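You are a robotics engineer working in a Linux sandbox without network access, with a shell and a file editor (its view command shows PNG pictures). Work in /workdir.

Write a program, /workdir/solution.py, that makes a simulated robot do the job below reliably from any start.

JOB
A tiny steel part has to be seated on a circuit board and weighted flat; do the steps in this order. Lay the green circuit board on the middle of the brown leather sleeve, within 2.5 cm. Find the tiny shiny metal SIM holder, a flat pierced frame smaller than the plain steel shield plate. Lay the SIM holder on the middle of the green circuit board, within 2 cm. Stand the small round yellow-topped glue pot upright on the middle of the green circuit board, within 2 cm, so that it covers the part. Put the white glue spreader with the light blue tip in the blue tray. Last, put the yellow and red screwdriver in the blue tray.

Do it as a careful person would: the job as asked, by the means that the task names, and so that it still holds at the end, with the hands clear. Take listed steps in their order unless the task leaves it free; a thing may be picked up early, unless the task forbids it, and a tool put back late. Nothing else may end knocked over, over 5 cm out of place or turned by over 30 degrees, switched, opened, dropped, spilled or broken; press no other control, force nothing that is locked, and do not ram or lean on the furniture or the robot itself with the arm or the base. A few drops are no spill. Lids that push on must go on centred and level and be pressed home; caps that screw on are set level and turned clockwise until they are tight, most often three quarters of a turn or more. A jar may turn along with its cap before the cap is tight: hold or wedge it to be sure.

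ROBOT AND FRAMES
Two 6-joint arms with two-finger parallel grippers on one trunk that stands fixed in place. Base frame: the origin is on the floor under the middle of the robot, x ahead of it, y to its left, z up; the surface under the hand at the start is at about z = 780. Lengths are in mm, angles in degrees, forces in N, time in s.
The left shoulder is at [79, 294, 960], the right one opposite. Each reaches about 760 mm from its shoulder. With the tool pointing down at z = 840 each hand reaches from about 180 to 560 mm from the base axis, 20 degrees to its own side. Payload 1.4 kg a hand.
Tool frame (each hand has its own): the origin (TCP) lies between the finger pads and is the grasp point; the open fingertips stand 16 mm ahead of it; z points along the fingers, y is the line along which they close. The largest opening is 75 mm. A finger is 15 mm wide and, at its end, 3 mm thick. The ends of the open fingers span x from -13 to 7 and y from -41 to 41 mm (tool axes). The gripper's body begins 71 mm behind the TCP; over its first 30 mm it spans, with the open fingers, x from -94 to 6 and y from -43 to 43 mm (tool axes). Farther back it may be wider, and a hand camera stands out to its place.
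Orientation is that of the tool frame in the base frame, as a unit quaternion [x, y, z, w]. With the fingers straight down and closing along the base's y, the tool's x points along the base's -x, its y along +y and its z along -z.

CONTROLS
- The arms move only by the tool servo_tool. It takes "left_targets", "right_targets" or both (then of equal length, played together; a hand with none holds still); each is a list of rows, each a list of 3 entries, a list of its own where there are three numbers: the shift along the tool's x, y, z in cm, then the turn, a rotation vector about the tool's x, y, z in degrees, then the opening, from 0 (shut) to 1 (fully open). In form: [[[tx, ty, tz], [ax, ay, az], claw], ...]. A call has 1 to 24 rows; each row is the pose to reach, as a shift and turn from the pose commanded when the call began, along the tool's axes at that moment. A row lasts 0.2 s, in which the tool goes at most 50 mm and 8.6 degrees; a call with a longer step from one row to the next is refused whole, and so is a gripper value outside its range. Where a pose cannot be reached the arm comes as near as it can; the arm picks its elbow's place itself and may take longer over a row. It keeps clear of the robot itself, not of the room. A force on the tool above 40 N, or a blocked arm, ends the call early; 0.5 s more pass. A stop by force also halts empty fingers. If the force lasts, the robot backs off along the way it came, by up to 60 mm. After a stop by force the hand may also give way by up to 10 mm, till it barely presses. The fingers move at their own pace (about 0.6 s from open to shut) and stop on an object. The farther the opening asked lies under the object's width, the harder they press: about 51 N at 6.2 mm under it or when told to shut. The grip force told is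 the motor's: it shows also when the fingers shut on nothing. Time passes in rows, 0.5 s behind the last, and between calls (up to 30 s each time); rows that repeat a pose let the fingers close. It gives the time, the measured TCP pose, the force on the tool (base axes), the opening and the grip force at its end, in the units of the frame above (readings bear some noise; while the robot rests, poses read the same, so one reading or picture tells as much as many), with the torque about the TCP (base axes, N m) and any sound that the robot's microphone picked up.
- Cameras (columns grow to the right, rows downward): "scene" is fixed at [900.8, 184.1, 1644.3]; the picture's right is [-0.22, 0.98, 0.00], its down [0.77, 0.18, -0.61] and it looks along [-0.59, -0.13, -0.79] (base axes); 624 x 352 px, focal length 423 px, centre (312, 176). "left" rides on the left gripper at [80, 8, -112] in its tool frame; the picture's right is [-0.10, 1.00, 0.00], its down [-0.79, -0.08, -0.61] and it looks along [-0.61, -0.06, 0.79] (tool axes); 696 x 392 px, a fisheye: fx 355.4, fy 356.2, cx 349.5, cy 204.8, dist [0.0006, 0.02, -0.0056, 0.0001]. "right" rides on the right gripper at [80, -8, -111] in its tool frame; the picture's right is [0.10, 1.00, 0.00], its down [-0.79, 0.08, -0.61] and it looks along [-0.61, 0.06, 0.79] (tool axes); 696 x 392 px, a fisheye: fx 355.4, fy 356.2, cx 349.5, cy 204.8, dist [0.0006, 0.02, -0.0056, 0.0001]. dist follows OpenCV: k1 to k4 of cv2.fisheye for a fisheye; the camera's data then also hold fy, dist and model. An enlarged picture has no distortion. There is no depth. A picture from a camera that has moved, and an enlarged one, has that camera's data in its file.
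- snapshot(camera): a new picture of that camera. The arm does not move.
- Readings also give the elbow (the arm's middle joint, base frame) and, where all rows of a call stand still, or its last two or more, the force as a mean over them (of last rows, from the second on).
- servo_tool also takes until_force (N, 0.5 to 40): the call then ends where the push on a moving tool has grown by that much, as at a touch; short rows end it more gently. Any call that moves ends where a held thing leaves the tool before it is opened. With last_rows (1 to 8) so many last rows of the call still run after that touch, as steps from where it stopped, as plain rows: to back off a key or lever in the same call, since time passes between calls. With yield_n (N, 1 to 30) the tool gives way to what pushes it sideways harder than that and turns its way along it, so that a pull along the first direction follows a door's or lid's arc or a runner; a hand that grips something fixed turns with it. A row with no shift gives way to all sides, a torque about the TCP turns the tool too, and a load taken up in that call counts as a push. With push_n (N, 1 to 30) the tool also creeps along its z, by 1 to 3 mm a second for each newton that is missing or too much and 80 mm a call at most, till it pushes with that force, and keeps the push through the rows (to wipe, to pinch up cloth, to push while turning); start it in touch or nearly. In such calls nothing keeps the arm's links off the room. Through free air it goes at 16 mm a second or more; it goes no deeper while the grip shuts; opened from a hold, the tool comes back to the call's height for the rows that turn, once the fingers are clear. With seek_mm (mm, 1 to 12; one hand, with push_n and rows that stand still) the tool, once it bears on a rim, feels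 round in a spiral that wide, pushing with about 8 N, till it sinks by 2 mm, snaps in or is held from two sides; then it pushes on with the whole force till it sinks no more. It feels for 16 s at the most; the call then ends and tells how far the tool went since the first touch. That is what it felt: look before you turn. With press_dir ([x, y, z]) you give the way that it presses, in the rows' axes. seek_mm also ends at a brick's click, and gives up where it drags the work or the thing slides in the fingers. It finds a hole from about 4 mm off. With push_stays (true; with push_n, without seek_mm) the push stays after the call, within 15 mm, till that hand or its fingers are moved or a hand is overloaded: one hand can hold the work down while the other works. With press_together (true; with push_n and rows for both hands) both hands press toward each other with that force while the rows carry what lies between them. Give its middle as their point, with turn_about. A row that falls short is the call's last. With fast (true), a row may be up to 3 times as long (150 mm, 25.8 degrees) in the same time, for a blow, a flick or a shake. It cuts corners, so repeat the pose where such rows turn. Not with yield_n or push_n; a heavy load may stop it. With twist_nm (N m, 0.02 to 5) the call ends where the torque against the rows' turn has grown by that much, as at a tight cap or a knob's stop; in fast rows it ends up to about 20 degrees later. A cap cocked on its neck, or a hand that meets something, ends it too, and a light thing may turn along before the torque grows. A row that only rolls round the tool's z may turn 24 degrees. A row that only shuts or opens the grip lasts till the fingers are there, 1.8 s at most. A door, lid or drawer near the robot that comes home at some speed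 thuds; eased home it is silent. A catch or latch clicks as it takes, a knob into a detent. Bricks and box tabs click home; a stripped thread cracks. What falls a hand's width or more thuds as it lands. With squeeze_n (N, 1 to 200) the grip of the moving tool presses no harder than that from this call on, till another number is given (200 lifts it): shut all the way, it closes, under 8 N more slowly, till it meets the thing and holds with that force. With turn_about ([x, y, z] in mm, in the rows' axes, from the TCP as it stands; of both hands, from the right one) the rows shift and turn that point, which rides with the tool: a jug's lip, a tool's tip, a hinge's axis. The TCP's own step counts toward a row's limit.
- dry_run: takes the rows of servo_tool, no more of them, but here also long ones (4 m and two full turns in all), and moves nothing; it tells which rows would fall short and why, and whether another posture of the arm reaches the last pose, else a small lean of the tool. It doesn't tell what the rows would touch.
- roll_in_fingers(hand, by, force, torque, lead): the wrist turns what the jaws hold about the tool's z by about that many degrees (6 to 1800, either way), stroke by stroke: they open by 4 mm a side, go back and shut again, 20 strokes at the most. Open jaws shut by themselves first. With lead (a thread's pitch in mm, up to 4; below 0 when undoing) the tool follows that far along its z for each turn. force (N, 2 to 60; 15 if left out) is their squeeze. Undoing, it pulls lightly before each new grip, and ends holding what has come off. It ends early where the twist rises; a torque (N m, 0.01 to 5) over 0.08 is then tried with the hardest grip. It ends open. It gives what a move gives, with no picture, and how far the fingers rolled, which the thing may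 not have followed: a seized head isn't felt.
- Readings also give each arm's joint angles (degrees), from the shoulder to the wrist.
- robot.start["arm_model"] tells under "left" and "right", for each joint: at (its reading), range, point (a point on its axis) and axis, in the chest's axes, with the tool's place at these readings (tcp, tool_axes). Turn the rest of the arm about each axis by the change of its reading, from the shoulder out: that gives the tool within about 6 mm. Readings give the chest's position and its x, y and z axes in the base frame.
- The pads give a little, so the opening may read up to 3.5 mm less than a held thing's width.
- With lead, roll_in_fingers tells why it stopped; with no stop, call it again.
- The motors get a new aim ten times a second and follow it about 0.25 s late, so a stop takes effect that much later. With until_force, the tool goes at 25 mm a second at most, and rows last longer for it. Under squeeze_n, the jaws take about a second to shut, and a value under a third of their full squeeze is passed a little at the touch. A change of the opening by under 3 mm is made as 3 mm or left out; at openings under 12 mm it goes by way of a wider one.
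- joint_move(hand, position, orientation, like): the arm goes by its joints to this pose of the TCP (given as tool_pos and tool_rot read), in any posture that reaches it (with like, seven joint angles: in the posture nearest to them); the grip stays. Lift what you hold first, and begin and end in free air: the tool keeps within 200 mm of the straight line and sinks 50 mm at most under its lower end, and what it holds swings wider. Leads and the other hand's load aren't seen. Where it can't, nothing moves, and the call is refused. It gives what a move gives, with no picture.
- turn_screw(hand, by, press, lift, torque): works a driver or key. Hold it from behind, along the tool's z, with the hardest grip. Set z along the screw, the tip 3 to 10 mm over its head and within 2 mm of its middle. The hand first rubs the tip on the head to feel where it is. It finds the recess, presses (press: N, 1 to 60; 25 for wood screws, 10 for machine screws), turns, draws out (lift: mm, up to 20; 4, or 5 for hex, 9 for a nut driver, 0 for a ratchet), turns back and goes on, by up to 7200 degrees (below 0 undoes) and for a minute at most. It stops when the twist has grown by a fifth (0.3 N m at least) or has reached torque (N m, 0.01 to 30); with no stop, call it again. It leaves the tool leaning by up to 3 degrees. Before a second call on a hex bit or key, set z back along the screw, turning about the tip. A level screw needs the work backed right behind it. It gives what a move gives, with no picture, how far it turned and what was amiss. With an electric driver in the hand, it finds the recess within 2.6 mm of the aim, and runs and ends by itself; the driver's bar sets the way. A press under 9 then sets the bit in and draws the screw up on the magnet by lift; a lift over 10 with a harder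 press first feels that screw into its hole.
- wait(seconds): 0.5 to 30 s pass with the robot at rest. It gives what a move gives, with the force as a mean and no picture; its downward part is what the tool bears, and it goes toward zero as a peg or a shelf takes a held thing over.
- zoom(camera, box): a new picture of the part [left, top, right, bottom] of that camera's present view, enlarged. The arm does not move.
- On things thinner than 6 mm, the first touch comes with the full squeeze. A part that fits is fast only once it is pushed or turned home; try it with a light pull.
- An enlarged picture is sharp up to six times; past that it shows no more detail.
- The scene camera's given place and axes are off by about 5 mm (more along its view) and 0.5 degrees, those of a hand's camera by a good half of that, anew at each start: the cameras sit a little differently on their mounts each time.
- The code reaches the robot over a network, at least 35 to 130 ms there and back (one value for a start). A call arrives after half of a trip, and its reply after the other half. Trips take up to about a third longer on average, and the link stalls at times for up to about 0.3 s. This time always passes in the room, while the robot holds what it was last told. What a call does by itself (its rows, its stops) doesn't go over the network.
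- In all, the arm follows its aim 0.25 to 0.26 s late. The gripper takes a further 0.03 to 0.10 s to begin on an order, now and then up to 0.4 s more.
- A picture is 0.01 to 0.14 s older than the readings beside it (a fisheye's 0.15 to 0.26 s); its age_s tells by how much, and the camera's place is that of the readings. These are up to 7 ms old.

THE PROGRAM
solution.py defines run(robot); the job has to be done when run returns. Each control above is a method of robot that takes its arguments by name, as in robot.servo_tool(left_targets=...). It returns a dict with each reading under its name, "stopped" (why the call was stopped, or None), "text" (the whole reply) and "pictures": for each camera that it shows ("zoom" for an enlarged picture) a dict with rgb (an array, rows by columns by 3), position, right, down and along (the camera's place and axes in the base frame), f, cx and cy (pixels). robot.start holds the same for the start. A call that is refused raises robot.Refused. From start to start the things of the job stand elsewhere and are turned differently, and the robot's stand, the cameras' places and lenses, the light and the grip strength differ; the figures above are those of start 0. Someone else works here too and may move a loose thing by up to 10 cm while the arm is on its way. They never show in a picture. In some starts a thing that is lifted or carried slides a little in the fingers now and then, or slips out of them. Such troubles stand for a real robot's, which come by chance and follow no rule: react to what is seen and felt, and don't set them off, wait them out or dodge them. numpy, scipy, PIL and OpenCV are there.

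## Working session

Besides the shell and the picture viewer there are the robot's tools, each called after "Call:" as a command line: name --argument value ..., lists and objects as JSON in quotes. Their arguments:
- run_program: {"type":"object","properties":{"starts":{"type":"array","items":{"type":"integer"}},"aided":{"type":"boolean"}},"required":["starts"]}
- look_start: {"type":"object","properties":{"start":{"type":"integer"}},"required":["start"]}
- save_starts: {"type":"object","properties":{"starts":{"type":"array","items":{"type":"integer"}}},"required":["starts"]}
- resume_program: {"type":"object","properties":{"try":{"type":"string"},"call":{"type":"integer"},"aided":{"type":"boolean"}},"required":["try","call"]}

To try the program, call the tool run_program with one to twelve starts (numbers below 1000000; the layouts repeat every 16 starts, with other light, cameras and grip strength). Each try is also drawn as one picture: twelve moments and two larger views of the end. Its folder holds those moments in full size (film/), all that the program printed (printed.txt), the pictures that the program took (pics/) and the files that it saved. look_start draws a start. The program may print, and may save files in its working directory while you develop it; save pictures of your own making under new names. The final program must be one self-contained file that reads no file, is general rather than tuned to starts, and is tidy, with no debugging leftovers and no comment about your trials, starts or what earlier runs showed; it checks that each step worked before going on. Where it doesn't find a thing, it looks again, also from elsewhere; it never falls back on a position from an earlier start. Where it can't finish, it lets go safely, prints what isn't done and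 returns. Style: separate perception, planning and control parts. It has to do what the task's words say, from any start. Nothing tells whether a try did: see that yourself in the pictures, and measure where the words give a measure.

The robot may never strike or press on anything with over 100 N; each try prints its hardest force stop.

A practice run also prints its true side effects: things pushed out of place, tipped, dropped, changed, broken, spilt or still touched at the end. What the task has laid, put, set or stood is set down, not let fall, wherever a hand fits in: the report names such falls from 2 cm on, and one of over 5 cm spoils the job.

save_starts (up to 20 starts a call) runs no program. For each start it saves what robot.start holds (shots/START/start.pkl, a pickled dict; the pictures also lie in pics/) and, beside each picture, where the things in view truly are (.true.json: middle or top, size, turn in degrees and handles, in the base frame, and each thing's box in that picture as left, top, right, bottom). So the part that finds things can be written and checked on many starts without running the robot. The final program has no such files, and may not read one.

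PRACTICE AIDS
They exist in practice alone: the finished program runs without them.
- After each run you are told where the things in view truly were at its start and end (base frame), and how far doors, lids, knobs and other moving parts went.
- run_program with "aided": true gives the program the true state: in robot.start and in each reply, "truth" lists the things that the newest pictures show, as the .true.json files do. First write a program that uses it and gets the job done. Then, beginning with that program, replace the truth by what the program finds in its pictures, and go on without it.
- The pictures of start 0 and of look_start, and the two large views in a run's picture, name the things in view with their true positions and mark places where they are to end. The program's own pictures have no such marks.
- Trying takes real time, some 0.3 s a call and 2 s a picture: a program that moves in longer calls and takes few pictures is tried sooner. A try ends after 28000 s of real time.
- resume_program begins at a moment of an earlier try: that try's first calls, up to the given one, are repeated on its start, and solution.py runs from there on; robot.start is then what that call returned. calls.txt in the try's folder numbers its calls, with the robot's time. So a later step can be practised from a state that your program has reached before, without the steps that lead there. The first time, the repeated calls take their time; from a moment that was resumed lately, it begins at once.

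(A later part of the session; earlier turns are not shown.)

```bash
cd /workdir; sed -n 420,870p dev/sol.py
```

```text
    for side in (-1, 1):
        outline = finger_points(FINGER_OUTLINE, side, width)
        corners = view.pixels(mount.inverse().apply(outline))[:, ::-1]
        origin = np.floor(corners.min(0)).astype(int) - 3
        template = np.zeros((*(np.ceil(corners.max(0)).astype(int) - origin + 4), 2), np.float32)
        for (a, b), weight in zip(itertools.pairwise(corners - origin), OUTLINE_WEIGHTS):
            cells = np.round(a + (b - a) * np.linspace(0.08, 0.92, 60)[:, None]).astype(int)
            edge = -complex(*unit(b - a)) ** 2 * weight / len(cells)
            np.add.at(template, tuple(cells.T), (edge.real, edge.imag))
        low = origin + 2 * reach
        high = low + template.shape[:2] + 2 * reach
        score = cv2.matchTemplate(field[low[0]:high[0], low[1]:high[1]], blur(template, 0.7), cv2.TM_CCORR)
        peak = refined_peak(score)
        if peak is None or score.max() < 0.3:
            return None
        places.append(outline[2])
        pixels.append((corners[2] + peak - reach)[::-1])
    fit = least_squares(
        lambda s: (view.pixels(mount.shifted(s).inverse().apply(places)) - pixels).ravel(), np.zeros(3))
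    return mount.shifted(fit.x) if np.linalg.norm(fit.x) < 15 and np.abs(fit.fun).max() < 9 else None


# ======================================================================================
# Perception: finding the things
# ======================================================================================

IN_GLARE = {"green": 0.0, "yellow": 0.6}


def soft(value, low, high):
    """-1 at or below low, +1 at or above high."""
    return np.clip(2 * (value - low) / (high - low) - 1, -1, 1)


def roughness(top):
    """Slope of the brightness in its weaker direction: high on the plaid, low on plain things."""
    level = np.log(blur(top.rgb.mean(-1), 1.0 / top.step) + 15.0)
    along_x, along_y = np.gradient(level, top.step)
    slope = along_x + 1j * along_y
    slope /= np.maximum(np.abs(slope) / 0.04, 1)
    total, real, imaginary = (blur(part, 5.0 / top.step)
                              for part in (np.abs(slope) ** 2, (slope ** 2).real, (slope ** 2).imag))
    return np.sqrt(np.maximum(total - np.hypot(real, imaginary), 0) / 2)


def cue(top, name):
    """How much each cell of a top view looks like the named surface, from -1 to 1.

    Glare on a glossy surface counts as IN_GLARE tells.
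    """
    r, g, b = np.moveaxis(blur(top.rgb, 0.5), -1, 0)
    light = (r + g + b) / 3
    blue = (b - r) / (b + r + 20)
    green = (g - np.maximum(r, b)) / (g + 20)
    looks = {
        "grey": lambda: [soft(-blue, -0.22, -0.08), soft(blue, -0.22, -0.1), soft(-green, -0.14, -0.04)],
        "green": lambda: [soft(green, -0.04, 0.12)],
        "yellow": lambda: [soft((g - b) / (g + 20), 0.1, 0.3), soft(g / (r + 10), 0.4, 0.6),
                           soft(r / (g + 10), 0.8, 0.95)],
        "red": lambda: [soft((r - np.maximum(g, b)) / (r + 20), 0.25, 0.45)],
        "brown": lambda: [soft(-blue, -0.06, 0.08), soft(-light, -150, -100)],
        "dark": lambda: [soft(-light, -130, -80), soft(-blue, -0.25, -0.12)],
        "white": lambda: [soft(-blue, -0.16, -0.05), soft(light, 40, 120)],
        "pale blue": lambda: [soft(blue, 0.05, 0.18), soft(g, 45, 115)],
        "plain blue": lambda: [soft(blue, 0.1, 0.22), soft(-roughness(top), -0.010, -0.004)],
    }
    surface = name.removeprefix("glossy ")
    likeness = np.min(looks[surface](), axis=0)
    if surface != name:
        glare = (soft(np.minimum(np.minimum(r, g), b), 120, 190) + 1) / 2
        likeness = np.maximum(likeness, glare * (1 + IN_GLARE[surface]) - 1)
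    return likeness.astype(np.float32) * top.valid


def box(x0, x1, y0, y1, z=0.0):
    return [[x0, y0, z], [x1, y0, z], [x1, y1, z], [x0, y1, z], [x0, y0, z]]


def circle(radius, z=0.0):
    return [radius * heading(a) + UP * z for a in np.linspace(0, 2 * np.pi, 25)]


def filled(x0, x1, y0, y1, spacing):
    return [[[x0, y, 0.0], [x1, y, 0.0]] for y in np.linspace(y0, y1, int((y1 - y0) / spacing) + 1)]


class Shape:
    """What a thing looks like from above: lines in its own frame along which a cue should hold.

    Its x runs along its length. It is matched on the plane that lies `level` above its foot,
    first on cells of `step`; `period` is the turn after which it looks the same. The lines of
    a round thing turn about its axis to face the camera.
    """

    def __init__(self, name, size, level, step, period, accept, lines, round_=False):
        self.name, self.size, self.level = name, np.array(size, float), level
        self.step, self.period, self.accept, self.round = step, period, accept, round_
        self.probes = []
        total = sum(abs(weight) for _, weight, _ in lines)
        for look, weight, paths in lines:
            points, directions = map(np.vstack, zip(*(along_path(p, 0.7 * step) for p in paths)))
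            normals = -(directions[:, 0] + 1j * directions[:, 1]) ** 2
            self.probes.append((look, points, weight / total / len(points), normals))
        self.radius = max(np.linalg.norm(points[:, :2], axis=1).max() for _, points, _, _ in self.probes)

    def layers(self, top):
        layers = {look: cue(top, look)[..., None] for look in {p[0] for p in self.probes} - {"edge"}}
        layers["edge"] = edge_field(top.rgb, 0.2) * morph(top.valid, cv2.MORPH_ERODE, 3)[..., None]
        return layers

    def laid(self, top, centre, yaw):
        """For each probe: its cue, its points on the top view's plane, and their weights."""
        axes = yaw_turn(yaw)
        if self.round:
            axes[:, 1] = unit(np.cross(top.eye - centre, axes[:, 0]))
        for look, points, weight, normals in self.probes:
            spots = slide(points @ axes.T + centre, top.eye, top.z)
            edges = weight * normals * np.exp(2j * yaw)
            weights = np.stack([edges.real, edges.imag], 1) if look == "edge" else np.full((len(spots), 1), weight)
            yield look, spots, weights


SIM_FRAME = [box(-15, 16, -7.1, 7.1), [[4.7, -7, 0], [4.7, 7, 0]], [[-16, -8, 0], [-16, 8, 0]],
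             *filled(-14, -7, -5, 5, 2.5)]
SIM_EDGES = [box(-17, 17, -8, 8), box(-5.7, 3.2, -6.2, 6.2), box(6.3, 15.3, -6.2, 6.2)]
SIM_HOLES = filled(-4.2, 1.8, -4.5, 4.5, 2) + filled(7.8, 13.8, -4.5, 4.5, 2)
BOARD_CANS = [box(-26.5, -4.2, -14.7, 15.9, 1), box(0, 16, 2.7, 16.8, 1)]

SLEEVE = Shape("sleeve", (150, 78, 5), 4.5, 3.0, np.pi, 0.66, [
    ("brown", 3, filled(-69, 69, -33, 33, 11) + [box(-71, 71, -35, 35)]),
    ("brown", -2, [box(-82, 82, -46, 46)]), ("edge", 1.5, [box(-75, 75, -39, 39)])])
BOARD = Shape("circuit board", (58, 38, 3), 1.0, 1.5, 2 * np.pi, 0.5, [
    ("glossy green", 2, [box(-27.8, 27.8, -17, 18), [[-2, -16, 0], [-2, 16, 0]], *filled(-1, 26, -15, 0, 5)]),
    ("green", -1, [box(-33, 33, -23, 23)]), ("green", -0.7, filled(-23, -8, -11, 12, 5) + filled(3, 13, 6, 14, 4)),
    ("edge", 2, [box(-29, 29, -19, 19)]), ("edge", 1, BOARD_CANS)])
SIM = Shape("SIM holder", (34, 16, 2), 1.0, 0.7, 2 * np.pi, 0.44, [
    ("grey", 1.2, SIM_FRAME), ("grey", -0.6, SIM_HOLES),
    ("grey", -0.6, [box(-20, 20, -10.5, 10.5)]), ("edge", 4, SIM_EDGES)])
POT = Shape("glue pot", (42, 42, 13), 12.5, 1.5, 0.0, 0.6, [
    ("glossy yellow", 2, [circle(6), circle(12), circle(16.5)]), ("yellow", -1, [circle(21), circle(24)]),
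    ("dark", 1.5, [circle(20)]), ("edge", 2, [circle(18.6), circle(21.1)])])
SPREADER = Shape("glue spreader", (108, 18, 13), 9.0, 1.5, 2 * np.pi, 0.58, [
    ("white", 3, filled(-51, 32, -3.5, 3.5, 3.5)), ("pale blue", 1, filled(40, 50, -5, 5, 5)),
    ("white", -0.6, filled(40, 50, -5, 5, 5)), ("white", -1.6, [box(-62, 42, -13, 13)]),
    ("edge", 1, [box(-54, 36, -6, 6)]), ("edge", 1.5, [box(36, 54, -9.3, 9.3)])])
SCREWDRIVER = Shape("screwdriver", (148, 21, 21), 10.5, 1.5, 2 * np.pi, 0.6, [
    ("yellow", 2, filled(-12, 26, -7.5, 7.5, 2.5)), ("red", 2, filled(41, 68, -8, 8, 2.5)),
    ("yellow", -1, [box(-22, 48, -14, 14)]), ("red", -1, [box(20, 82, -14, 14)]),
    ("edge", 0.8, [[[-12, y, 0], [66, y, 0]] for y in (-10.7, 10.7)])], round_=True)
TRAY_FLOOR, TRAY_WALL = 3.0, 7.0
TRAY = Shape("tray", (200, 260, 40), 40.0, 3.0, np.pi, 0.3, [
    ("plain blue", 2, [box(-90, 90, -120, 120), box(-76, 76, -106, 106), box(-62, 62, -92, 92, -20)]),
    ("edge", 2.5, [box(-99, 99, -129, 129)]), ("edge", 1, [box(-96, 96, -126, 126, -38)])])


@dataclass
class Thing:
    """A thing as found: its middle on the matching plane, its turn, and where it was seen from.

    It is certain once it has matched its shape well.
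    """
    shape: Shape
    centre: np.ndarray
    yaw: float
    score: float = 0.0
    eye: np.ndarray = field(default_factory=lambda: UP * 1e6)
    certain: bool = False

    @property
    def seen_from(self):
        return np.linalg.norm(self.eye - self.centre)

    @property
    def foot(self):
        return self.centre[2] - self.shape.level

    @property
    def top(self):
        return self.foot + self.shape.size[2]

    @property
    def pose(self):
        return Pose(self.centre, yaw_turn(self.yaw))

    def at(self, pose):
        return replace(self, centre=pose.p, yaw=np.arctan2(pose.R[1, 0], pose.R[0, 0]))

    def carried(self, before, after):
        """Where it is once what it lies on has gone from one sighting to the other."""
        turned = wrap(after.yaw - before.yaw, before.shape.period or 2 * np.pi)
        return replace(self, centre=after.centre + yaw_turn(turned) @ (self.centre - before.centre),
                       yaw=self.yaw + turned)

    def change(self, other):
        """How far another sighting is from this one, a turn counting as a shift of its ends."""
        turned = abs(wrap(other.yaw - self.yaw, self.shape.period)) if self.shape.period else 0.0
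        return np.linalg.norm(other.centre - self.centre) + 30 * turned

    def corners(self, pad):
        """Points that span its body, grown sideways by pad."""
        x, y = self.shape.size[:2] / 2 + pad
        outline = np.array(box(-x, x, -y, y) if self.shape.period else circle(x))
        return self.pose.apply(np.vstack([outline + UP * (z - self.centre[2]) for z in (self.foot, self.top)]))

    def distance(self, points):
        """Level distance of points from its outline; negative inside."""
        local = self.pose.inverse().apply(points)[..., :2]
        if self.shape.period == 0:
            return np.linalg.norm(local, axis=-1) - self.shape.size[0] / 2
        beyond = np.abs(local) - self.shape.size[:2] / 2
        return np.linalg.norm(np.maximum(beyond, 0), axis=-1) + np.minimum(beyond.max(-1), 0)


def find(shape, views, low, high, allowed):
    """Whatever on the table is somewhat like a shape, between low and high where allowed; the best first."""
    guesses = coarse_matches(shape, views, low, high, TABLE_Z + shape.level, allowed)
    guesses = sorted((refine(guess, views, 0.7) for guess in guesses), key=lambda guess: -guess.score)
    return [guess for guess in guesses if guess.score > shape.accept - 0.2]


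def find_near(expected, views, radius):
    """The thing within radius of where it is expected, even if much of it is hidden, or None."""
    shape, centre = expected.shape, expected.centre
    guesses = coarse_matches(shape, views, centre - radius, centre + radius, centre[2])
    if radius > 30:
        return accepted([refine(guess, views, 0.6) for guess in guesses])
    stayed = refine(expected, views, 0.3, centre)
    moved = accepted([refine(guess, views, 0.45, centre) for guess in guesses[:3]])
    if moved and moved.score > stayed.score + (0.08 if moved.change(stayed) > 6 else 0.0):
        return moved
    lenient = expected.certain and stayed.change(expected) < 6
    return stayed if stayed.score > max(shape.accept - 0.16 * lenient, 0.28) else None


def accepted(things):
    best = max(things, key=lambda thing: thing.score, default=None)
    return best if best and best.score > best.shape.accept else None


def coarse_matches(shape, views, low, high, z, allowed=None):
    """The few places and turns at which a shape fits best, on coarse cells."""
    margin = shape.radius + 3 * shape.step + (70 if shape is TRAY else 4)
    top = TopView(views, low[:2] - margin, high[:2] + margin, shape.step, z)
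    if not top.valid.any():
        return []
    half = int(margin / shape.step) - 1
    layers = shape.layers(top)
    names = sorted(layers)
    stack = np.dstack([layers[name] for name in names])
    first = dict(zip(names, np.cumsum([0] + [layers[name].shape[2] for name in names])))
    middle = top.world(np.array(top.shape) / 2)
    count = max(1, int(shape.period * shape.radius / (2.6 * shape.step)))
    best = best_turn = None
    for yaw in np.arange(count) * shape.period / count:
        template = np.zeros((2 * half + 1, 2 * half + 1, stack.shape[2]), np.float32)
        for look, spots, weights in shape.laid(top, middle, yaw):
            cells = np.clip(np.round((spots - middle)[:, :2] / top.step).astype(int) + half, 0, 2 * half)
            np.add.at(template[..., first[look]:first[look] + weights.shape[1]], tuple(cells.T), weights)
        score = cv2.matchTemplate(stack, template, cv2.TM_CCORR)
        if best is None:
            best, best_turn = score, np.full(score.shape, yaw)
        best_turn[score > best] = yaw
        best = np.maximum(best, score)
    peaks = np.argwhere(best == ndimage.maximum_filter(best, size=max(3, int(0.5 * shape.radius / top.step))))
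    if allowed is not None:
        peaks = peaks[allowed(top.world(peaks + half))]
    peaks = sorted(peaks, key=lambda cell: -best[tuple(cell)])[:4]
    return [Thing(shape, top.world(cell + half), best_turn[tuple(cell)]) for cell in peaks
            if best[tuple(cell)] > 0.6 * best[tuple(peaks[0])] > 0]


def refine(thing, views, least_shown, anchor=None):
    """Climb to the best fit nearby, on finer cells.

    Each cue is judged by its part that shows, down to the share least_shown. Where the picture
    leaves the place open, it stays at the anchor.
    """
    shape = thing.shape
    top = TopView.around(views, thing.centre, 1.5 * shape.radius + 8, shape.step / 2.2, thing.centre[2])
    layers, valid = shape.layers(top), top.valid.astype(np.float32)
    shifts = np.array(list(itertools.product((0, -1, 1), (0, -1, 1), (0,))), float)
    centre, yaw, score = thing.centre, thing.yaw, 0.0
    for stride in shape.step * np.array([1, 1, 1, 0.5, 0.5, 0.5, 0.25, 0.25, 0.12, 0.12]):
        turns = yaw + np.array([0, -1, 1] if shape.period else [0]) * 1.3 * stride / shape.radius
        scores = np.zeros((len(turns), len(shifts)))
        for row, angle in zip(scores, turns):
            for look, spots, weights in shape.laid(top, centre, angle):
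                spots = spots + stride * shifts[:, None]
                fit = sum(top.sample(layers[look][..., k], spots) @ weights[:, k] for k in range(weights.shape[1]))
                row += fit / np.maximum(top.sample(valid, spots).mean(axis=1), least_shown)
        if anchor is not None:
            scores -= 0.003 * np.linalg.norm(centre + stride * shifts - anchor, axis=1)
        i, j = np.unravel_index(np.argmax(scores), scores.shape)
        centre, yaw, score = centre + stride * shifts[j], turns[i], scores[i, j]
    return Thing(shape, centre, wrap(yaw), float(score), top.eye, thing.certain or score > shape.accept + 0.08)


# ======================================================================================
# Perception: taking pictures of the bench
# ======================================================================================

BENCH_LOW, BENCH_HIGH = np.array([180.0, -560.0]), np.array([840.0, 600.0])
GRID_STEP = 2.0
TALLEST = 76.0


def bench_cells(points):
    """Indices of points on the bench grid."""
    inside = np.clip(points[:, :2], BENCH_LOW, BENCH_HIGH - GRID_STEP)
    return tuple(np.round((inside - BENCH_LOW) / GRID_STEP).astype(int).T)


def bench_grid(step=GRID_STEP):
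    x, y = np.mgrid[BENCH_LOW[0]:BENCH_HIGH[0]:step, BENCH_LOW[1]:BENCH_HIGH[1]:step]
    return np.stack([x, y, np.full(x.shape, TABLE_Z)], axis=-1)


def snapshot(robot, camera):
    view = View(robot.snapshot(camera=camera)["pictures"][camera])
    view.gains = colour_gains(view.rgb)
    return view


def enlarged(robot, camera, whole, low, high):
    size = whole.rgb.shape[1::-1]
    box_ = [float(v) for v in (*np.clip(low, 0, size), *np.clip(high, 0, size))]
    view = View(robot.zoom(camera=camera, box=box_)["pictures"]["zoom"]).placed(whole.pose)
    view.gains = whole.gains
    return view


def scene_mosaic(robot):
    """The bench in the scene camera's sharpest enlargements."""
    whole = snapshot(robot, "scene")
    tile = np.array(whole.rgb.shape[1::-1]) / 6
    spots = bench_grid(10.0).reshape(-1, 3)
    tiles, counts = np.unique(whole.project(spots[whole.shows(spots, 1.0)]) // tile, axis=0, return_counts=True)
    return [enlarged(robot, "scene", whole, index * tile, (index + 1) * tile) for index in tiles[counts > 3]]


class HandCamera:
    """A hand's camera: it tells where the tool truly is and finds things from close by."""

    def __init__(self, robot, name, reading):
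        self.robot, self.name = robot, name
        self.view = View(robot.start["pictures"][name])
        self.mount = reading.inverse() @ self.view.pose
        self.mount_fitted = False
        self.width = FULL_OPENING

    def fit(self, width):
        """Measure the camera's place on the tool; the fingers must be open and empty."""
        tips = np.vstack([finger_points(FINGER_OUTLINE, side, width) for side in (-1, 1)])
        pixels = self.view.pixels(self.mount.inverse().apply(tips))
        view = enlarged(self.robot, self.name, self.view, pixels.min(0) - 45, pixels.max(0) + 45)
        mount = fit_mount(view, self.mount, width)
        if mount is not None:
            self.mount, self.mount_fitted = mount, True

    def look(self, cloth, tool, width, rough):
        """Take a picture; gives the tool's true pose, or None where too little cloth shows."""
        self.width = width
        view = snapshot(self.robot, self.name)
        view.hidden = gripper_mask(view, self.mount, width, 1.5)
        pose = cloth.locate(view, tool @ self.mount, rough)
        self.view = view.placed(pose or tool @ self.mount)
        return pose and pose @ self.mount.inverse()

    def close_up(self, point, radius):
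        """The last picture, or an enlargement if a part of it holds all that is wanted."""
        half = radius * self.view.focal[0] / np.linalg.norm(point - self.view.pose.p)
        if half > 170 or not self.view.shows(point):
            return self.view
        pixel = self.view.project(point)
        view = enlarged(self.robot, self.name, self.view, pixel - half, pixel + half)
        view.hidden = gripper_mask(view, self.mount, self.width, 0.5)
        return view

    def see(self, expected, radius, cover=()):
        """The thing as found within radius of where it is expected, or None."""
        view = self.close_up(expected.centre, radius + expected.shape.radius + 4)
        return find_near(expected, [covered(view, cover)], radius)


def covered(view, things):
    """The view with what those things hide left out."""
    view = copy.copy(view)
    view.hidden = np.zeros(view.rgb.shape[:2], np.uint8) if view.hidden is None else view.hidden.copy()
    for thing in things:
        pixels = np.clip(view.project(thing.corners(1.0)), -30000, 30000).astype(np.int32)
        cv2.fillConvexPoly(view.hidden, cv2.convexHull(pixels), 1)
    return view


def sight_crossing(a, b):
    """Where the lines of sight to two sightings of one thing come nearest to each other."""
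    rays = np.stack([unit(a.centre - a.eye), -unit(b.centre - b.eye)], axis=1)
    lengths = np.linalg.lstsq(rays, b.eye - a.eye, rcond=None)[0]
    return b.eye - rays[:, 1] * lengths[1]


class TableChart:
    """Where the scene camera sees bare cloth, and where the table begins."""

    def __init__(self, views):
        self.top = TopView(views, BENCH_LOW - 90, BENCH_HIGH + 90, GRID_STEP, TABLE_Z)
        r, g, b = np.moveaxis(blur(self.top.rgb, 0.7) + 10, -1, 0)
        greenish = morph(g * g > 1.16 * r * b, cv2.MORPH_OPEN, 3)
        self.bare = morph(cloth_mask(self.top) & ~greenish & (roughness(self.top) > 0.005), cv2.MORPH_OPEN, 3)
        hull = self._painted(np.zeros(self.top.shape, np.uint8), np.argwhere(self.bare))
        self.before_edge = (np.cumsum(hull, axis=0) < 3) & hull.any(axis=0)

    @staticmethod
    def _painted(mask, cells):
        if len(cells):
            cv2.fillConvexPoly(mask, cv2.convexHull(cells[:, ::-1].astype(np.int32)), 1)
        return mask

    def on_table(self, points):
        return self.top.sample(self.before_edge, points, 1.0) < 0.5

    def bare_share(self, point, radius):
        return self.top.sample(self.bare, point + block((-radius, radius), (-radius, radius), (0, 0), 10)).mean()

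    def clutter(self, things):
        """On the bench grid: how high whatever is neither cloth nor one of the things can be.

        It cannot reach higher than where the line of sight passes over it to bare cloth again.
        """
        top = self.top
        free = (self.bare | self.before_edge).astype(np.uint8)
        for thing in things:
            self._painted(free, top.cell(slide(thing.corners(8.0), top.eye, TABLE_Z)))
        free = morph(morph(free, cv2.MORPH_CLOSE, 5), cv2.MORPH_DILATE, 1)
        spots = bench_grid()
        heights = np.full(spots.shape[:2], TALLEST, np.float32)
        for height in np.arange(TALLEST, -1, -4.0):
            heights[top.sample(free, slide(spots + UP * height, top.eye, TABLE_Z)) > 0.5] = height
        return heights


def tray_contents(views, tray):
    """On the bench grid: where something lies on the tray's floor, which itself has no sharp edges."""
    spots = bench_grid() + UP * (TRAY_FLOOR + 3)
    top = TopView.around(views, tray.centre, TRAY.radius, GRID_STEP, spots[0, 0, 2])
    floor = top.world(top.cells())
    in_sight = top.valid & (tray.distance(floor) < -14) & (tray.distance(slide(floor, top.eye, tray.centre[2])) < -9)
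    slope = np.hypot(*np.gradient(np.log(top.rgb[..., 2] + 20.0)))
    other = ndimage.binary_fill_holes(morph(in_sight & (slope > 0.12), cv2.MORPH_CLOSE, 4))
    return top.sample(morph(other, cv2.MORPH_OPEN, 2), spots) > 0.75
```

```bash
cd /workdir; sed -n 870,1380p dev/sol.py
```

```text
# ======================================================================================
# Perception: what is where
# ======================================================================================

SHAPES = (TRAY, SLEEVE, BOARD, SIM, POT, SPREADER, SCREWDRIVER)


class Bench:
    """The latest sighting of each thing of the job, and maps of the rest."""

    def __init__(self, robot):
        self.robot = robot
        self.things = {}
        self.shown = set()
        self.missed = []
        self.views = self.cloth = self.table = self.clutter = self.contents = None

    def survey(self):
        """Look with the scene camera; things that it does not show keep their last sighting."""
        self.views = scene_mosaic(self.robot)
        self.cloth, self.table = ClothMap(self.views), TableChart(self.views)
        self.shown = set()
        for shape in SHAPES:
            if self.clutter is None:
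                self.enter(accepted(self.guesses(shape)))
            elif shape in self.things and not self._ruled_out(shape, self.things[shape].centre):
                self.enter(self._near_last(shape))
        self._chart()

    def confirm(self, shape):
        """Whether the latest survey shows the thing, at its last place or anywhere else."""
        if shape not in self.shown:
            self.enter(accepted(self.guesses(shape)))
            self._chart()
        return shape in self.shown

    def enter(self, thing):
        if thing is not None:
            self.things[thing.shape] = thing
            self.shown.add(thing.shape)

    def _chart(self):
        self.clutter = self.table.clutter(self.things.values())
        self.contents = np.zeros(self.clutter.shape, bool)
        if TRAY in self.things:
            self.contents = tray_contents(self.views, self.things[TRAY])

    def guesses(self, shape):
        """Where the latest survey may show the thing."""
        things = find(shape, self.views, BENCH_LOW, BENCH_HIGH,
                      lambda spots: self._on_table(spots) & ~self._ruled_out(shape, spots))
        return [self.rested(thing) for thing in things]

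    def guesses_near(self, shape, view, point):
        """Where a hand's picture may show the thing, in the part of the bench around a point."""
        return [self.rested(thing) for thing in find(shape, [view], point - 150, point + 150, self._on_table)]

    def _on_table(self, spots):
        return self.table.on_table(spots + [10, 0, 0])

    def _ruled_out(self, shape, spots):
        """Whether a closer look has twice failed to find the thing at those spots."""
        misses = [np.linalg.norm((spots - miss.centre)[..., :2], axis=-1) < 15
                  for miss in self.missed if miss.shape is shape]
        return np.sum(misses, axis=0) >= 2

    def _near_last(self, shape):
        """The thing at or near its last place; a closer sighting that still fits is kept."""
        last = self.things[shape]
        riders = self.lying_on(last)
        views = [covered(view, riders) for view in self.views if view.shows(last.centre, -400)]
        if not views or any(rider.shape.size[0] > shape.size[0] for rider in riders):
            return None
        seen = find_near(last, views, 20.0)
        return last if seen and last.seen_from < 0.5 * seen.seen_from and last.change(seen) < 5 else seen

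    def lying_on(self, base):
        later = (self.things.get(shape) for shape in SHAPES[SHAPES.index(base.shape) + 1:])
        return [thing for thing in later if thing and min(base.distance(thing.centre), thing.distance(base.centre)) < 0]

    def is_covered(self, shape):
        return shape in self.things and bool(self.lying_on(self.things[shape]))

    def rested(self, thing):
        """A sighting moved along its line of sight onto whatever known thing lies beneath."""
        foot = TABLE_Z
        for shape in SHAPES[:SHAPES.index(thing.shape)]:
            base = self.things.get(shape)
            if base and base.distance(thing.centre) < 0:
                foot = max(foot, base.foot + TRAY_FLOOR if shape is TRAY else base.top)
        return replace(thing, centre=slide(thing.centre, thing.eye, foot + thing.shape.level))

    def others(self, shape):
        return [thing for thing in self.things.values() if thing.shape is not shape]

# ======================================================================================
# Planning: the arm model
# ======================================================================================

class ArmModel:
    """Kinematics of one arm (yaw, three pitches, yaw, roll) and the error of its readings."""

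    JOINTS = [0, 1, 3, 4, 5, 6]
    AHEAD = np.radians([0, 0, 90, 0, 90, 0])

    def __init__(self, start, name):
        self.name = name
        self.shift, self.twist = np.zeros(3), np.eye(3)
        data = start["arm_model"][name]
        chest = Pose(start["chest position"], np.array(start["chest axes"]).T)
        self.at = np.radians(data["at"])[self.JOINTS]
        self.limits = np.radians(data["range"])[self.JOINTS]
        self.points = chest.apply(np.array(data["point"])[self.JOINTS])
        self.axes = unit(np.array(data["axis"])[self.JOINTS] @ chest.R.T)
        axes = Rotation.from_matrix(np.array(data["tool_axes"]).T).as_matrix()
        self.tool = chest @ Pose(data["tcp"], axes)
        links = self.links(self.AHEAD)
        self.ahead = links[-1] @ self.tool
        points = np.array([link.apply(p) for link, p in zip(links, self.points)])
        self.signs = np.sign([(link.R @ a)[k] for link, a, k in zip(links, self.axes, (2, 1, 1, 1, 2, 0))])
        self.base = points[0]
        wrist = np.array([points[4][0], self.base[1], points[5][2]])
        self.to_wrist = wrist - self.ahead.p
        plane = [complex(p[0] - self.base[0], -p[2]) for p in (*points[1:4], wrist)]
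        self.shoulder = plane[0]
        self.upper, self.fore, self.last = np.diff(plane)

    def links(self, joints):
        frames, frame = [], Pose(np.zeros(3), np.eye(3))
        for point, axis, angle in zip(self.points, self.axes, joints - self.at):
            rotation = turn(axis * angle)
            frame = frame @ Pose(point - rotation @ point, rotation)
            frames.append(frame)
        return frames

    def calibrate(self, reading, true):
        self.shift, self.twist = true.p - reading.p, reading.R.T @ true.R

    def true(self, reading):
        return Pose(reading.p + self.shift, reading.R @ self.twist)

    def reading(self, true):
        return Pose(true.p - self.shift, true.R @ self.twist.T)

    def pose(self, joints):
        return self.true(self.links(joints)[-1] @ self.tool)

    def joints(self, pose):
        return self.solve(self.reading(pose))[0]

    def room(self, pose):
        return self.solve(self.reading(pose))[1]

    def within_reach(self, pose):
        """The pose, moved toward the arm's comfortable distance as far as is needed to reach it."""
        out = (pose.p - self.base) * [1, 1, 0]
        way = unit(out) * np.sign(380 - np.linalg.norm(out))
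        tries = (pose.shifted(way * distance) for distance in range(0, 120, 3))
        return next((near for near in tries if self.room(near) > 4), pose)

    def solve(self, pose):
        """Joint angles for a pose as read, and the room left to the nearest limit (mm or degrees)."""
        relative = pose.R @ self.ahead.R.T
        wrist = pose.p + relative @ self.to_wrist
        out = wrist - self.base
        yaw = np.arctan2(out[1], out[0])
        n = yaw_turn(-yaw) @ relative
        pitch = np.arctan2(-n[2, 0], n[0, 0])
        span = complex(np.hypot(out[0], out[1]), -wrist[2]) - self.last * np.exp(1j * pitch) - self.shoulder
        upper, fore = abs(self.upper), abs(self.fore)
        bend = np.arccos(np.clip((abs(span) ** 2 - upper ** 2 - fore ** 2) / (2 * upper * fore), -1, 1))
        elbow = bend - np.angle(self.fore / self.upper)
        shoulder = np.angle(span / (self.upper + self.fore * np.exp(1j * elbow)))
        angles = [yaw, shoulder, elbow, pitch - shoulder - elbow,
                  np.arcsin(np.clip(n[1, 0], -1, 1)), np.arctan2(-n[1, 2], n[1, 1])]
        joints = self.AHEAD + self.signs * wrap(np.array(angles))
        room = np.degrees(np.minimum(joints - self.limits[:, 0], self.limits[:, 1] - joints))
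        return joints, min(room.min(), upper + fore - abs(span))

    def primed(self, command, reading, wanted):
        """The command with most of the shoulder's friction taken up, for a move from reading to wanted.

        Without this, the other joints would set off alone whenever the shoulder has to turn back.
        """
        aim, at, goal = (self.solve(pose)[0] for pose in (command, reading, wanted))
        reach = flat_distance(reading.p, self.base)
        rising, sinking = np.radians([-0.23 - 0.001 * reach, 0.27 + 0.0005 * reach])
        lead = aim[1] - at[1]
        if lead > 2 * sinking or abs(goal[1] - at[1]) < 5e-4:
            return command
        extra = max(sinking - lead, 0) if goal[1] > at[1] else min(rising - lead, 0)
        return command.moved(*self.pose(aim).gap(self.pose(aim + [0, extra, 0, 0, 0, 0])))

    def bearing(self, point):
        return np.arctan2(point[1] - self.base[1], point[0] - self.base[0])


def tool_axes(yaw, lean=0.0):
    """Tool axes pointing down with the camera behind, facing yaw, fingers leaning out ahead."""
    return yaw_turn(yaw) @ turn([0.0, -lean, 0.0]) @ np.diag([-1.0, 1.0, -1.0])



# ======================================================================================
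# Planning: obstacles
# ======================================================================================

@functools.cache
def hand_points(width):
    """Points on the hull of a hand with that opening, in the tool frame."""
    parts, hull = [], FINGER_SECTIONS[[0, -2, -1]]
    for z in (16, 12, 8, 2, -6, -16, -26, -36, -44, -52, -66):
        front, back, outer = (np.interp(-z, -hull[:, 0], hull[:, k]) for k in (1, 2, 3))
        section = block((back, front), (0, outer), (z, z), 7 if z > -10 else 14)
        parts += [finger_points(section, side, width) for side in (-1, 1)]
    parts.append(block((-94, 6), (-43, 43), (-88, -66), 22))
    parts.append(block((-72, -16), (-28, 28), (-190, -110), 28))
    parts.append(block((10, 98), (-20, 20), (-132, -108), 22))
    return np.vstack(parts)


class HeightMap:
    """Heights above the table on the bench grid."""

    RADII = np.array([0.0, 2.0, 4.0, 6.0, 8.0, 10.0, 14.0, 22.0])

    def __init__(self, heights):
        tops = np.where(heights > 0, heights + TABLE_Z, 0).astype(np.float32)
        self.grown = np.stack([tops] + [cv2.dilate(tops, disc(r / GRID_STEP)) for r in self.RADII[1:]], axis=-1)

    def tops(self, points):
        """For each point and each of the radii: the highest top that near."""
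        return self.grown[bench_cells(points)]

    def clearances(self, points, floor):
        """About how far each point is from the nearest obstacle that rises above the floor."""
        tops = self.tops(points)
        above = points[:, 2:] - tops * (tops > floor + 0.5)
        beside = np.hypot(self.RADII[:-1], np.maximum(above[:, 1:], 0)).min(axis=1)
        return np.minimum(np.minimum(above[:, 0], beside), self.RADII[-1])


class Obstacles:
    """The known things, which must not be touched, and the clutter, whose height is a bound."""

    def __init__(self, things, clutter, contents, table):
        spots = bench_grid(GRID_STEP)
        heights = np.where(contents, TRAY_FLOOR + 7.0, 0.0)
        for thing in things:
            distance = thing.distance(spots)
            solid = (distance < 0) & ((distance > -TRAY_WALL) | (thing.shape is not TRAY))
            heights[solid] = np.maximum(heights[solid], thing.top - TABLE_Z)
        self.known, self.clutter = HeightMap(heights), HeightMap(clutter)
        self.table = table

    def cost(self, points, floor, wanted=12.0):
        """Grows as the points come near obstacles; steeply where they would meet a known one."""
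        clearance = self.known.clearances(points, floor).min()
        short = max(wanted - clearance, 0)
        known = 1.5 * short + 0.15 * short ** 2 + 30.0 * max(2.0 - clearance, 0)
        near = np.maximum(12.0 - self.clutter.clearances(points, floor), 0)
        clutter = 0.5 * near.max() + 5.0 * near.mean() + 3.0 * np.clip(near.max() - 4, 0, 7)
        return known + clutter + 4.0 * max(TABLE_Z - points[:, 2].min(), 0)

    def lift(self, points, margin):
        """How far the points must be raised to pass over everything."""
        tops = np.maximum(self.known.tops(points)[:, -2], self.clutter.tops(points)[:, -3])
        return (np.maximum(tops, TABLE_Z) + margin - points[:, 2]).max()

    def on_table(self, spots, radius):
        """Whether spots lie that far inside the table's near edge."""
        return self.table.on_table(spots - [radius, 0, 0])


# ======================================================================================
# Planning: grasps, places and paths
# ======================================================================================

IMPOSSIBLE = 1e4
RELAY_COST = 45.0


@dataclass(frozen=True)
class Grip:
    """A kind of hold on a thing: where along it, with the jaws how turned, how wide and how hard.

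    The open jaws leave `slack` on each side and may miss the place by `tolerance`. Their tips
    end `tip_gap` above the thing's foot; at zero they feel for the surface, and go on pressing
    on it while they shut only if `pressing`. A round thing may be taken from any side of its
    axis, and then `tip_gap` is how far they reach past the axis. Angles are in degrees.
    """
    place: float
    width: float
    squeeze: float
    slack: float
    tolerance: float
    angle: float = 0.0
    tip_gap: float = 0.0
    pressing: bool = False
    cost: float = 0.0
    lean_cost: float = 0.7
    leans: tuple = (-15, -10, -5, 0, 4, 8, 12, 16, 20, 25, 30, 36, 44)


BOARD_ACROSS = Grip(place=0, width=38, squeeze=28, slack=9, tolerance=5, lean_cost=1.0)
SIM_BY_CAP = Grip(place=-16.3, width=19.5, squeeze=12, slack=8, tolerance=2.5, lean_cost=1.5, leans=(-5, 0, 4, 8, 12))
SIM_BY_FRAME = Grip(place=-2, width=16, squeeze=7, slack=9, tolerance=4, pressing=True,
                    cost=15, lean_cost=0.4, leans=(33, 38, 44))
POT_ACROSS = Grip(place=0, width=42, squeeze=25, slack=10, tolerance=4, tip_gap=4)
SPREADER_ACROSS = Grip(place=-3, width=11, squeeze=20, slack=11, tolerance=5)
SCREWDRIVER_BY_HANDLE = Grip(place=50, width=21, squeeze=45, slack=8, tolerance=7, tip_gap=8,
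                             lean_cost=0.4, leans=tuple(range(-50, 51, 10)))
GRIPS = {
    BOARD: (BOARD_ACROSS, replace(BOARD_ACROSS, angle=90, width=58, cost=12)),
    SIM: (SIM_BY_CAP, replace(SIM_BY_CAP, tolerance=1.4, cost=10, leans=(16, 20, 25)), SIM_BY_FRAME),
    POT: tuple(replace(POT_ACROSS, angle=angle) for angle in range(0, 180, 15)),
    SPREADER: (SPREADER_ACROSS, *(replace(SPREADER_ACROSS, place=place, cost=15) for place in (-22, 16))),
    SCREWDRIVER: (SCREWDRIVER_BY_HANDLE,),
}


@dataclass
class Grasp:
    """A grip with the tool's pose in the thing's frame."""
    shape: Shape
    grip: Grip
    hold: Pose
    flip: int
    spin: float
    cost: float

    @property
    def opening(self):
        return min(self.grip.width + 2 * self.grip.slack, FULL_OPENING)

    def approach(self, pose):
        """The direction in which the tool backs away from the thing at that pose."""
        return way_out(pose @ self.hold)

    def vantage(self, pose):
        """Where the tool takes a last look before it comes down on the thing at that pose."""
        return (pose @ self.hold).shifted(32 * (self.approach(pose) + UP))


def way_out(tool):
    """The steepest direction in which the fingers slide off what is between them."""
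    closing = tool.R[:, 1]
    return unit(UP - closing * closing[2])


def grasps(shape):
    for grip, flip, spin in itertools.product(GRIPS[shape], (0, 180), range(-75, 76, 5) if shape.round else [0]):
        for lean in grip.leans:
            axes = turn([np.radians(spin), 0, 0]) @ tool_axes(np.radians(grip.angle + flip), np.radians(lean))
            if shape.round:
                origin = [grip.place, 0, 0] - axes[:, 2] * (TIP_Z - grip.tip_gap)
            else:
                origin = [grip.place, 0, 0] - axes @ [np.interp(lean, (-16, 16), (-4.0, 5.3)), 0, TIP_Z]
                origin[2] = grip.tip_gap - shape.level - (TIP_CORNERS @ axes[2]).min()
            yield Grasp(shape, grip, Pose(origin, axes), flip, np.radians(spin),
                        grip.cost + grip.lean_cost * (abs(lean) + abs(spin)))


def cheapest_first(pairs):
    return sorted(pairs, key=lambda pair: pair[0])


def pose_cost(arm, grasp, pose, obstacles):
    """What speaks against holding a thing at that pose: little reach to spare, or obstacles."""
    tool = pose @ grasp.hold
    room = min(arm.room(tool), arm.room(tool.shifted(12 * grasp.approach(pose))) + 2)
    if room < 6:
        return IMPOSSIBLE
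    points = tool.apply(hand_points(grasp.opening))
    return 1.5 * max(22 - room, 0) + obstacles.cost(points, pose.p[2] - grasp.shape.level)


def ranked_grasps(arm, thing, obstacles, bias):
    """Costs and grasps, cheapest first. bias(arm, grasp, pose) adds the caller's own cost."""
    rated = [(g.cost + bias(arm, g, thing.pose) + pose_cost(arm, g, thing.pose, obstacles), g)
             for g in grasps(thing.shape)]
    return cheapest_first(pair for pair in rated if pair[0] < IMPOSSIBLE / 2)


def best_place(arm, grasp, places, obstacles):
    """The cost and pose of the best of the places, given as such pairs, cheapest first."""
    best = (IMPOSSIBLE, None)
    spins = (0, -20, 20, -40, 40) if grasp.spin else (0,)
    for (cost, pose), spin in itertools.product(places, spins):
        if cost + 0.5 * abs(spin) < best[0]:
            pose = Pose(pose.p, pose.R @ turn([np.radians(spin) - grasp.spin, 0, 0]))
            cost += 0.5 * abs(spin) + pose_cost(arm, grasp, pose, obstacles)
            best = min(best, (cost, pose), key=lambda pair: pair[0])
    return best


def places_on(shape, base):
    """Poses of a thing on the middle of another; lengthwise looks best."""
    centre = np.array([*base.centre[:2], base.top + shape.level])
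    places = [(6.0 * abs(np.sin(angle)) * bool(shape.period), Pose(centre, yaw_turn(base.yaw + angle)))
              for angle in np.radians(np.arange(0, 360, 15))]
    return cheapest_first(places)


def free_places(shape, centres, yaws, obstacles, space):
    """Costs and poses for the given middles and turns, by how much of that space they leave around."""
    body = body_points(shape)
    return [(obstacles.cost(pose.apply(body), TABLE_Z, space), pose)
            for pose in (Pose(c, yaw_turn(yaw)) for c, yaw in itertools.product(centres, yaws))]


def places_in(shape, tray, obstacles):
    """Poses on the tray's floor; lengthwise leaves more room for the next thing."""
    floor = tray.foot + TRAY_FLOOR + shape.level - tray.centre[2]
    centres = tray.pose.apply(block((-60, 60), (-90, 90), (floor, floor), (4, 15, 1)))
    along = free_places(shape, centres, tray.yaw + np.radians([90, 270]), obstacles, 12.0)
    across = free_places(shape, centres, tray.yaw + np.radians([0, 180]), obstacles, 12.0)
    return cheapest_first(cheapest_first(along)[:200] + [(cost + 30, pose) for cost, pose in cheapest_first(across)[:40]])


def relay_places(thing, arm, obstacles):
    """Poses on the bare table from which that arm can take the thing with an upright hand."""
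    shape, spots = thing.shape, bench_grid(24.0).reshape(-1, 3)
    reach = np.linalg.norm(spots[:, :2] - arm.base[:2], axis=1)
    bare = obstacles.on_table(spots, shape.radius)
    centres = spots[bare & (reach > 300) & (reach < 440)] + UP * shape.level
    places = free_places(shape, centres, np.radians(np.arange(0, 360, 45)), obstacles, 20.0)
    return cheapest_first((cost + 0.03 * flat_distance(pose.p, thing.centre), pose) for cost, pose in places)[:400]


@functools.cache
def body_points(shape):
    """Points on a thing's underside, in its own frame."""
    x, y = shape.size[:2] / 2
    return block((-x, x), (-y, y), (-shape.level, -shape.level), 8)


@dataclass
class Plan:
    cost: float
    arm: ArmModel
    grasp: Grasp
    place: Pose
    relay: bool = False


def plan_move(arm, thing, places, obstacles, bias):
    """The best way for an arm to bring a thing to one of the places."""
    best = Plan(IMPOSSIBLE, arm, None, None)
    for cost, grasp in ranked_grasps(arm, thing, obstacles, bias)[:14]:
        if cost < best.cost:
            place_cost, place = best_place(arm, grasp, places, obstacles)
            if place is not None and cost + place_cost < best.cost:
                best = Plan(cost + place_cost, arm, grasp, place)
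    return best


def plan_relay(arm, finisher, thing, places, obstacles, bias):
    """The way for an arm to lay a thing where the finisher can take it on, at the cost of both moves."""
    stops = [pair for pair in relay_places(thing, finisher, obstacles) if flat_distance(pair[1].p, thing.centre) > 40]
    first = plan_move(arm, thing, stops, obstacles, bias)
    if first.grasp is None:
        return first
    second = plan_move(finisher, thing.at(first.place), places, obstacles, bias)
    return replace(first, cost=first.cost + second.cost + RELAY_COST, relay=True) if second.grasp else second


def plan_path(arm, start, end, points, obstacles, margin):
    """Tool poses from start to end that keep the points (tool frame) above the obstacles."""
    first, last = arm.joints(start), arm.joints(end)
    shares = np.linspace(0, 1, 2 + int(np.degrees(np.abs(last - first).max()) / 2.5))
    path = [start] + [arm.pose(first + (last - first) * share) for share in shares[1:-1]] + [end]
    heights = np.array([pose.p[2] + obstacles.lift(pose.apply(points), margin) for pose in path])
    heights = np.maximum(heights, start.p[2] + (end.p[2] - start.p[2]) * shares)
    heights = np.minimum(np.maximum.accumulate(heights), np.maximum.accumulate(heights[::-1])[::-1])
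    heights = ndimage.uniform_filter1d(ndimage.maximum_filter1d(heights, 5), 5)
    raised = [arm.within_reach(pose.shifted(UP * (z - pose.p[2]))) for pose, z in zip(path, heights)]
    return [start] + raised + [end]


def viewpoint(arm, point):
    """A tool pose from which the hand's camera overlooks a point and the cloth before it."""
    bearing = arm.bearing(point)
    spot = np.array([*point[:2], TABLE_Z + 115]) - 75 * heading(bearing)
    lean = np.interp(flat_distance(spot, arm.base), (400, 560), (0.0, 0.45))
    return arm.within_reach(Pose(spot, tool_axes(bearing, lean)))


def over_cloth(arm, start, tool, table):
    """A stop on the way from start: the tool pose swung about the arm's base to over bare cloth."""
    swung = [Pose(arm.base, yaw_turn(angle)) @ tool.shifted(out - arm.base)
             for angle in np.radians(np.arange(-60, 61, 10))
             for out in np.outer((0, 50, 100), heading(arm.bearing(tool.p)))]

    def merit(pose):
        detour = flat_distance(pose.p, tool.p) + 0.4 * flat_distance(pose.p, start.p)
        return table.bare_share(pose.p, 80) - 0.0008 * detour

    return max((pose for pose in swung if arm.room(pose) > 4), key=merit, default=tool)


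def search_points():
    """Points from whose viewpoints the hands overlook all of the bench that they can reach."""
    ys = range(480, -481, -120)
    return [np.array([x, y, TABLE_Z]) for x, row in ((540, ys), (410, ys[::-1]), (670, ys)) for y in row]


# ======================================================================================
# Control: one hand
```

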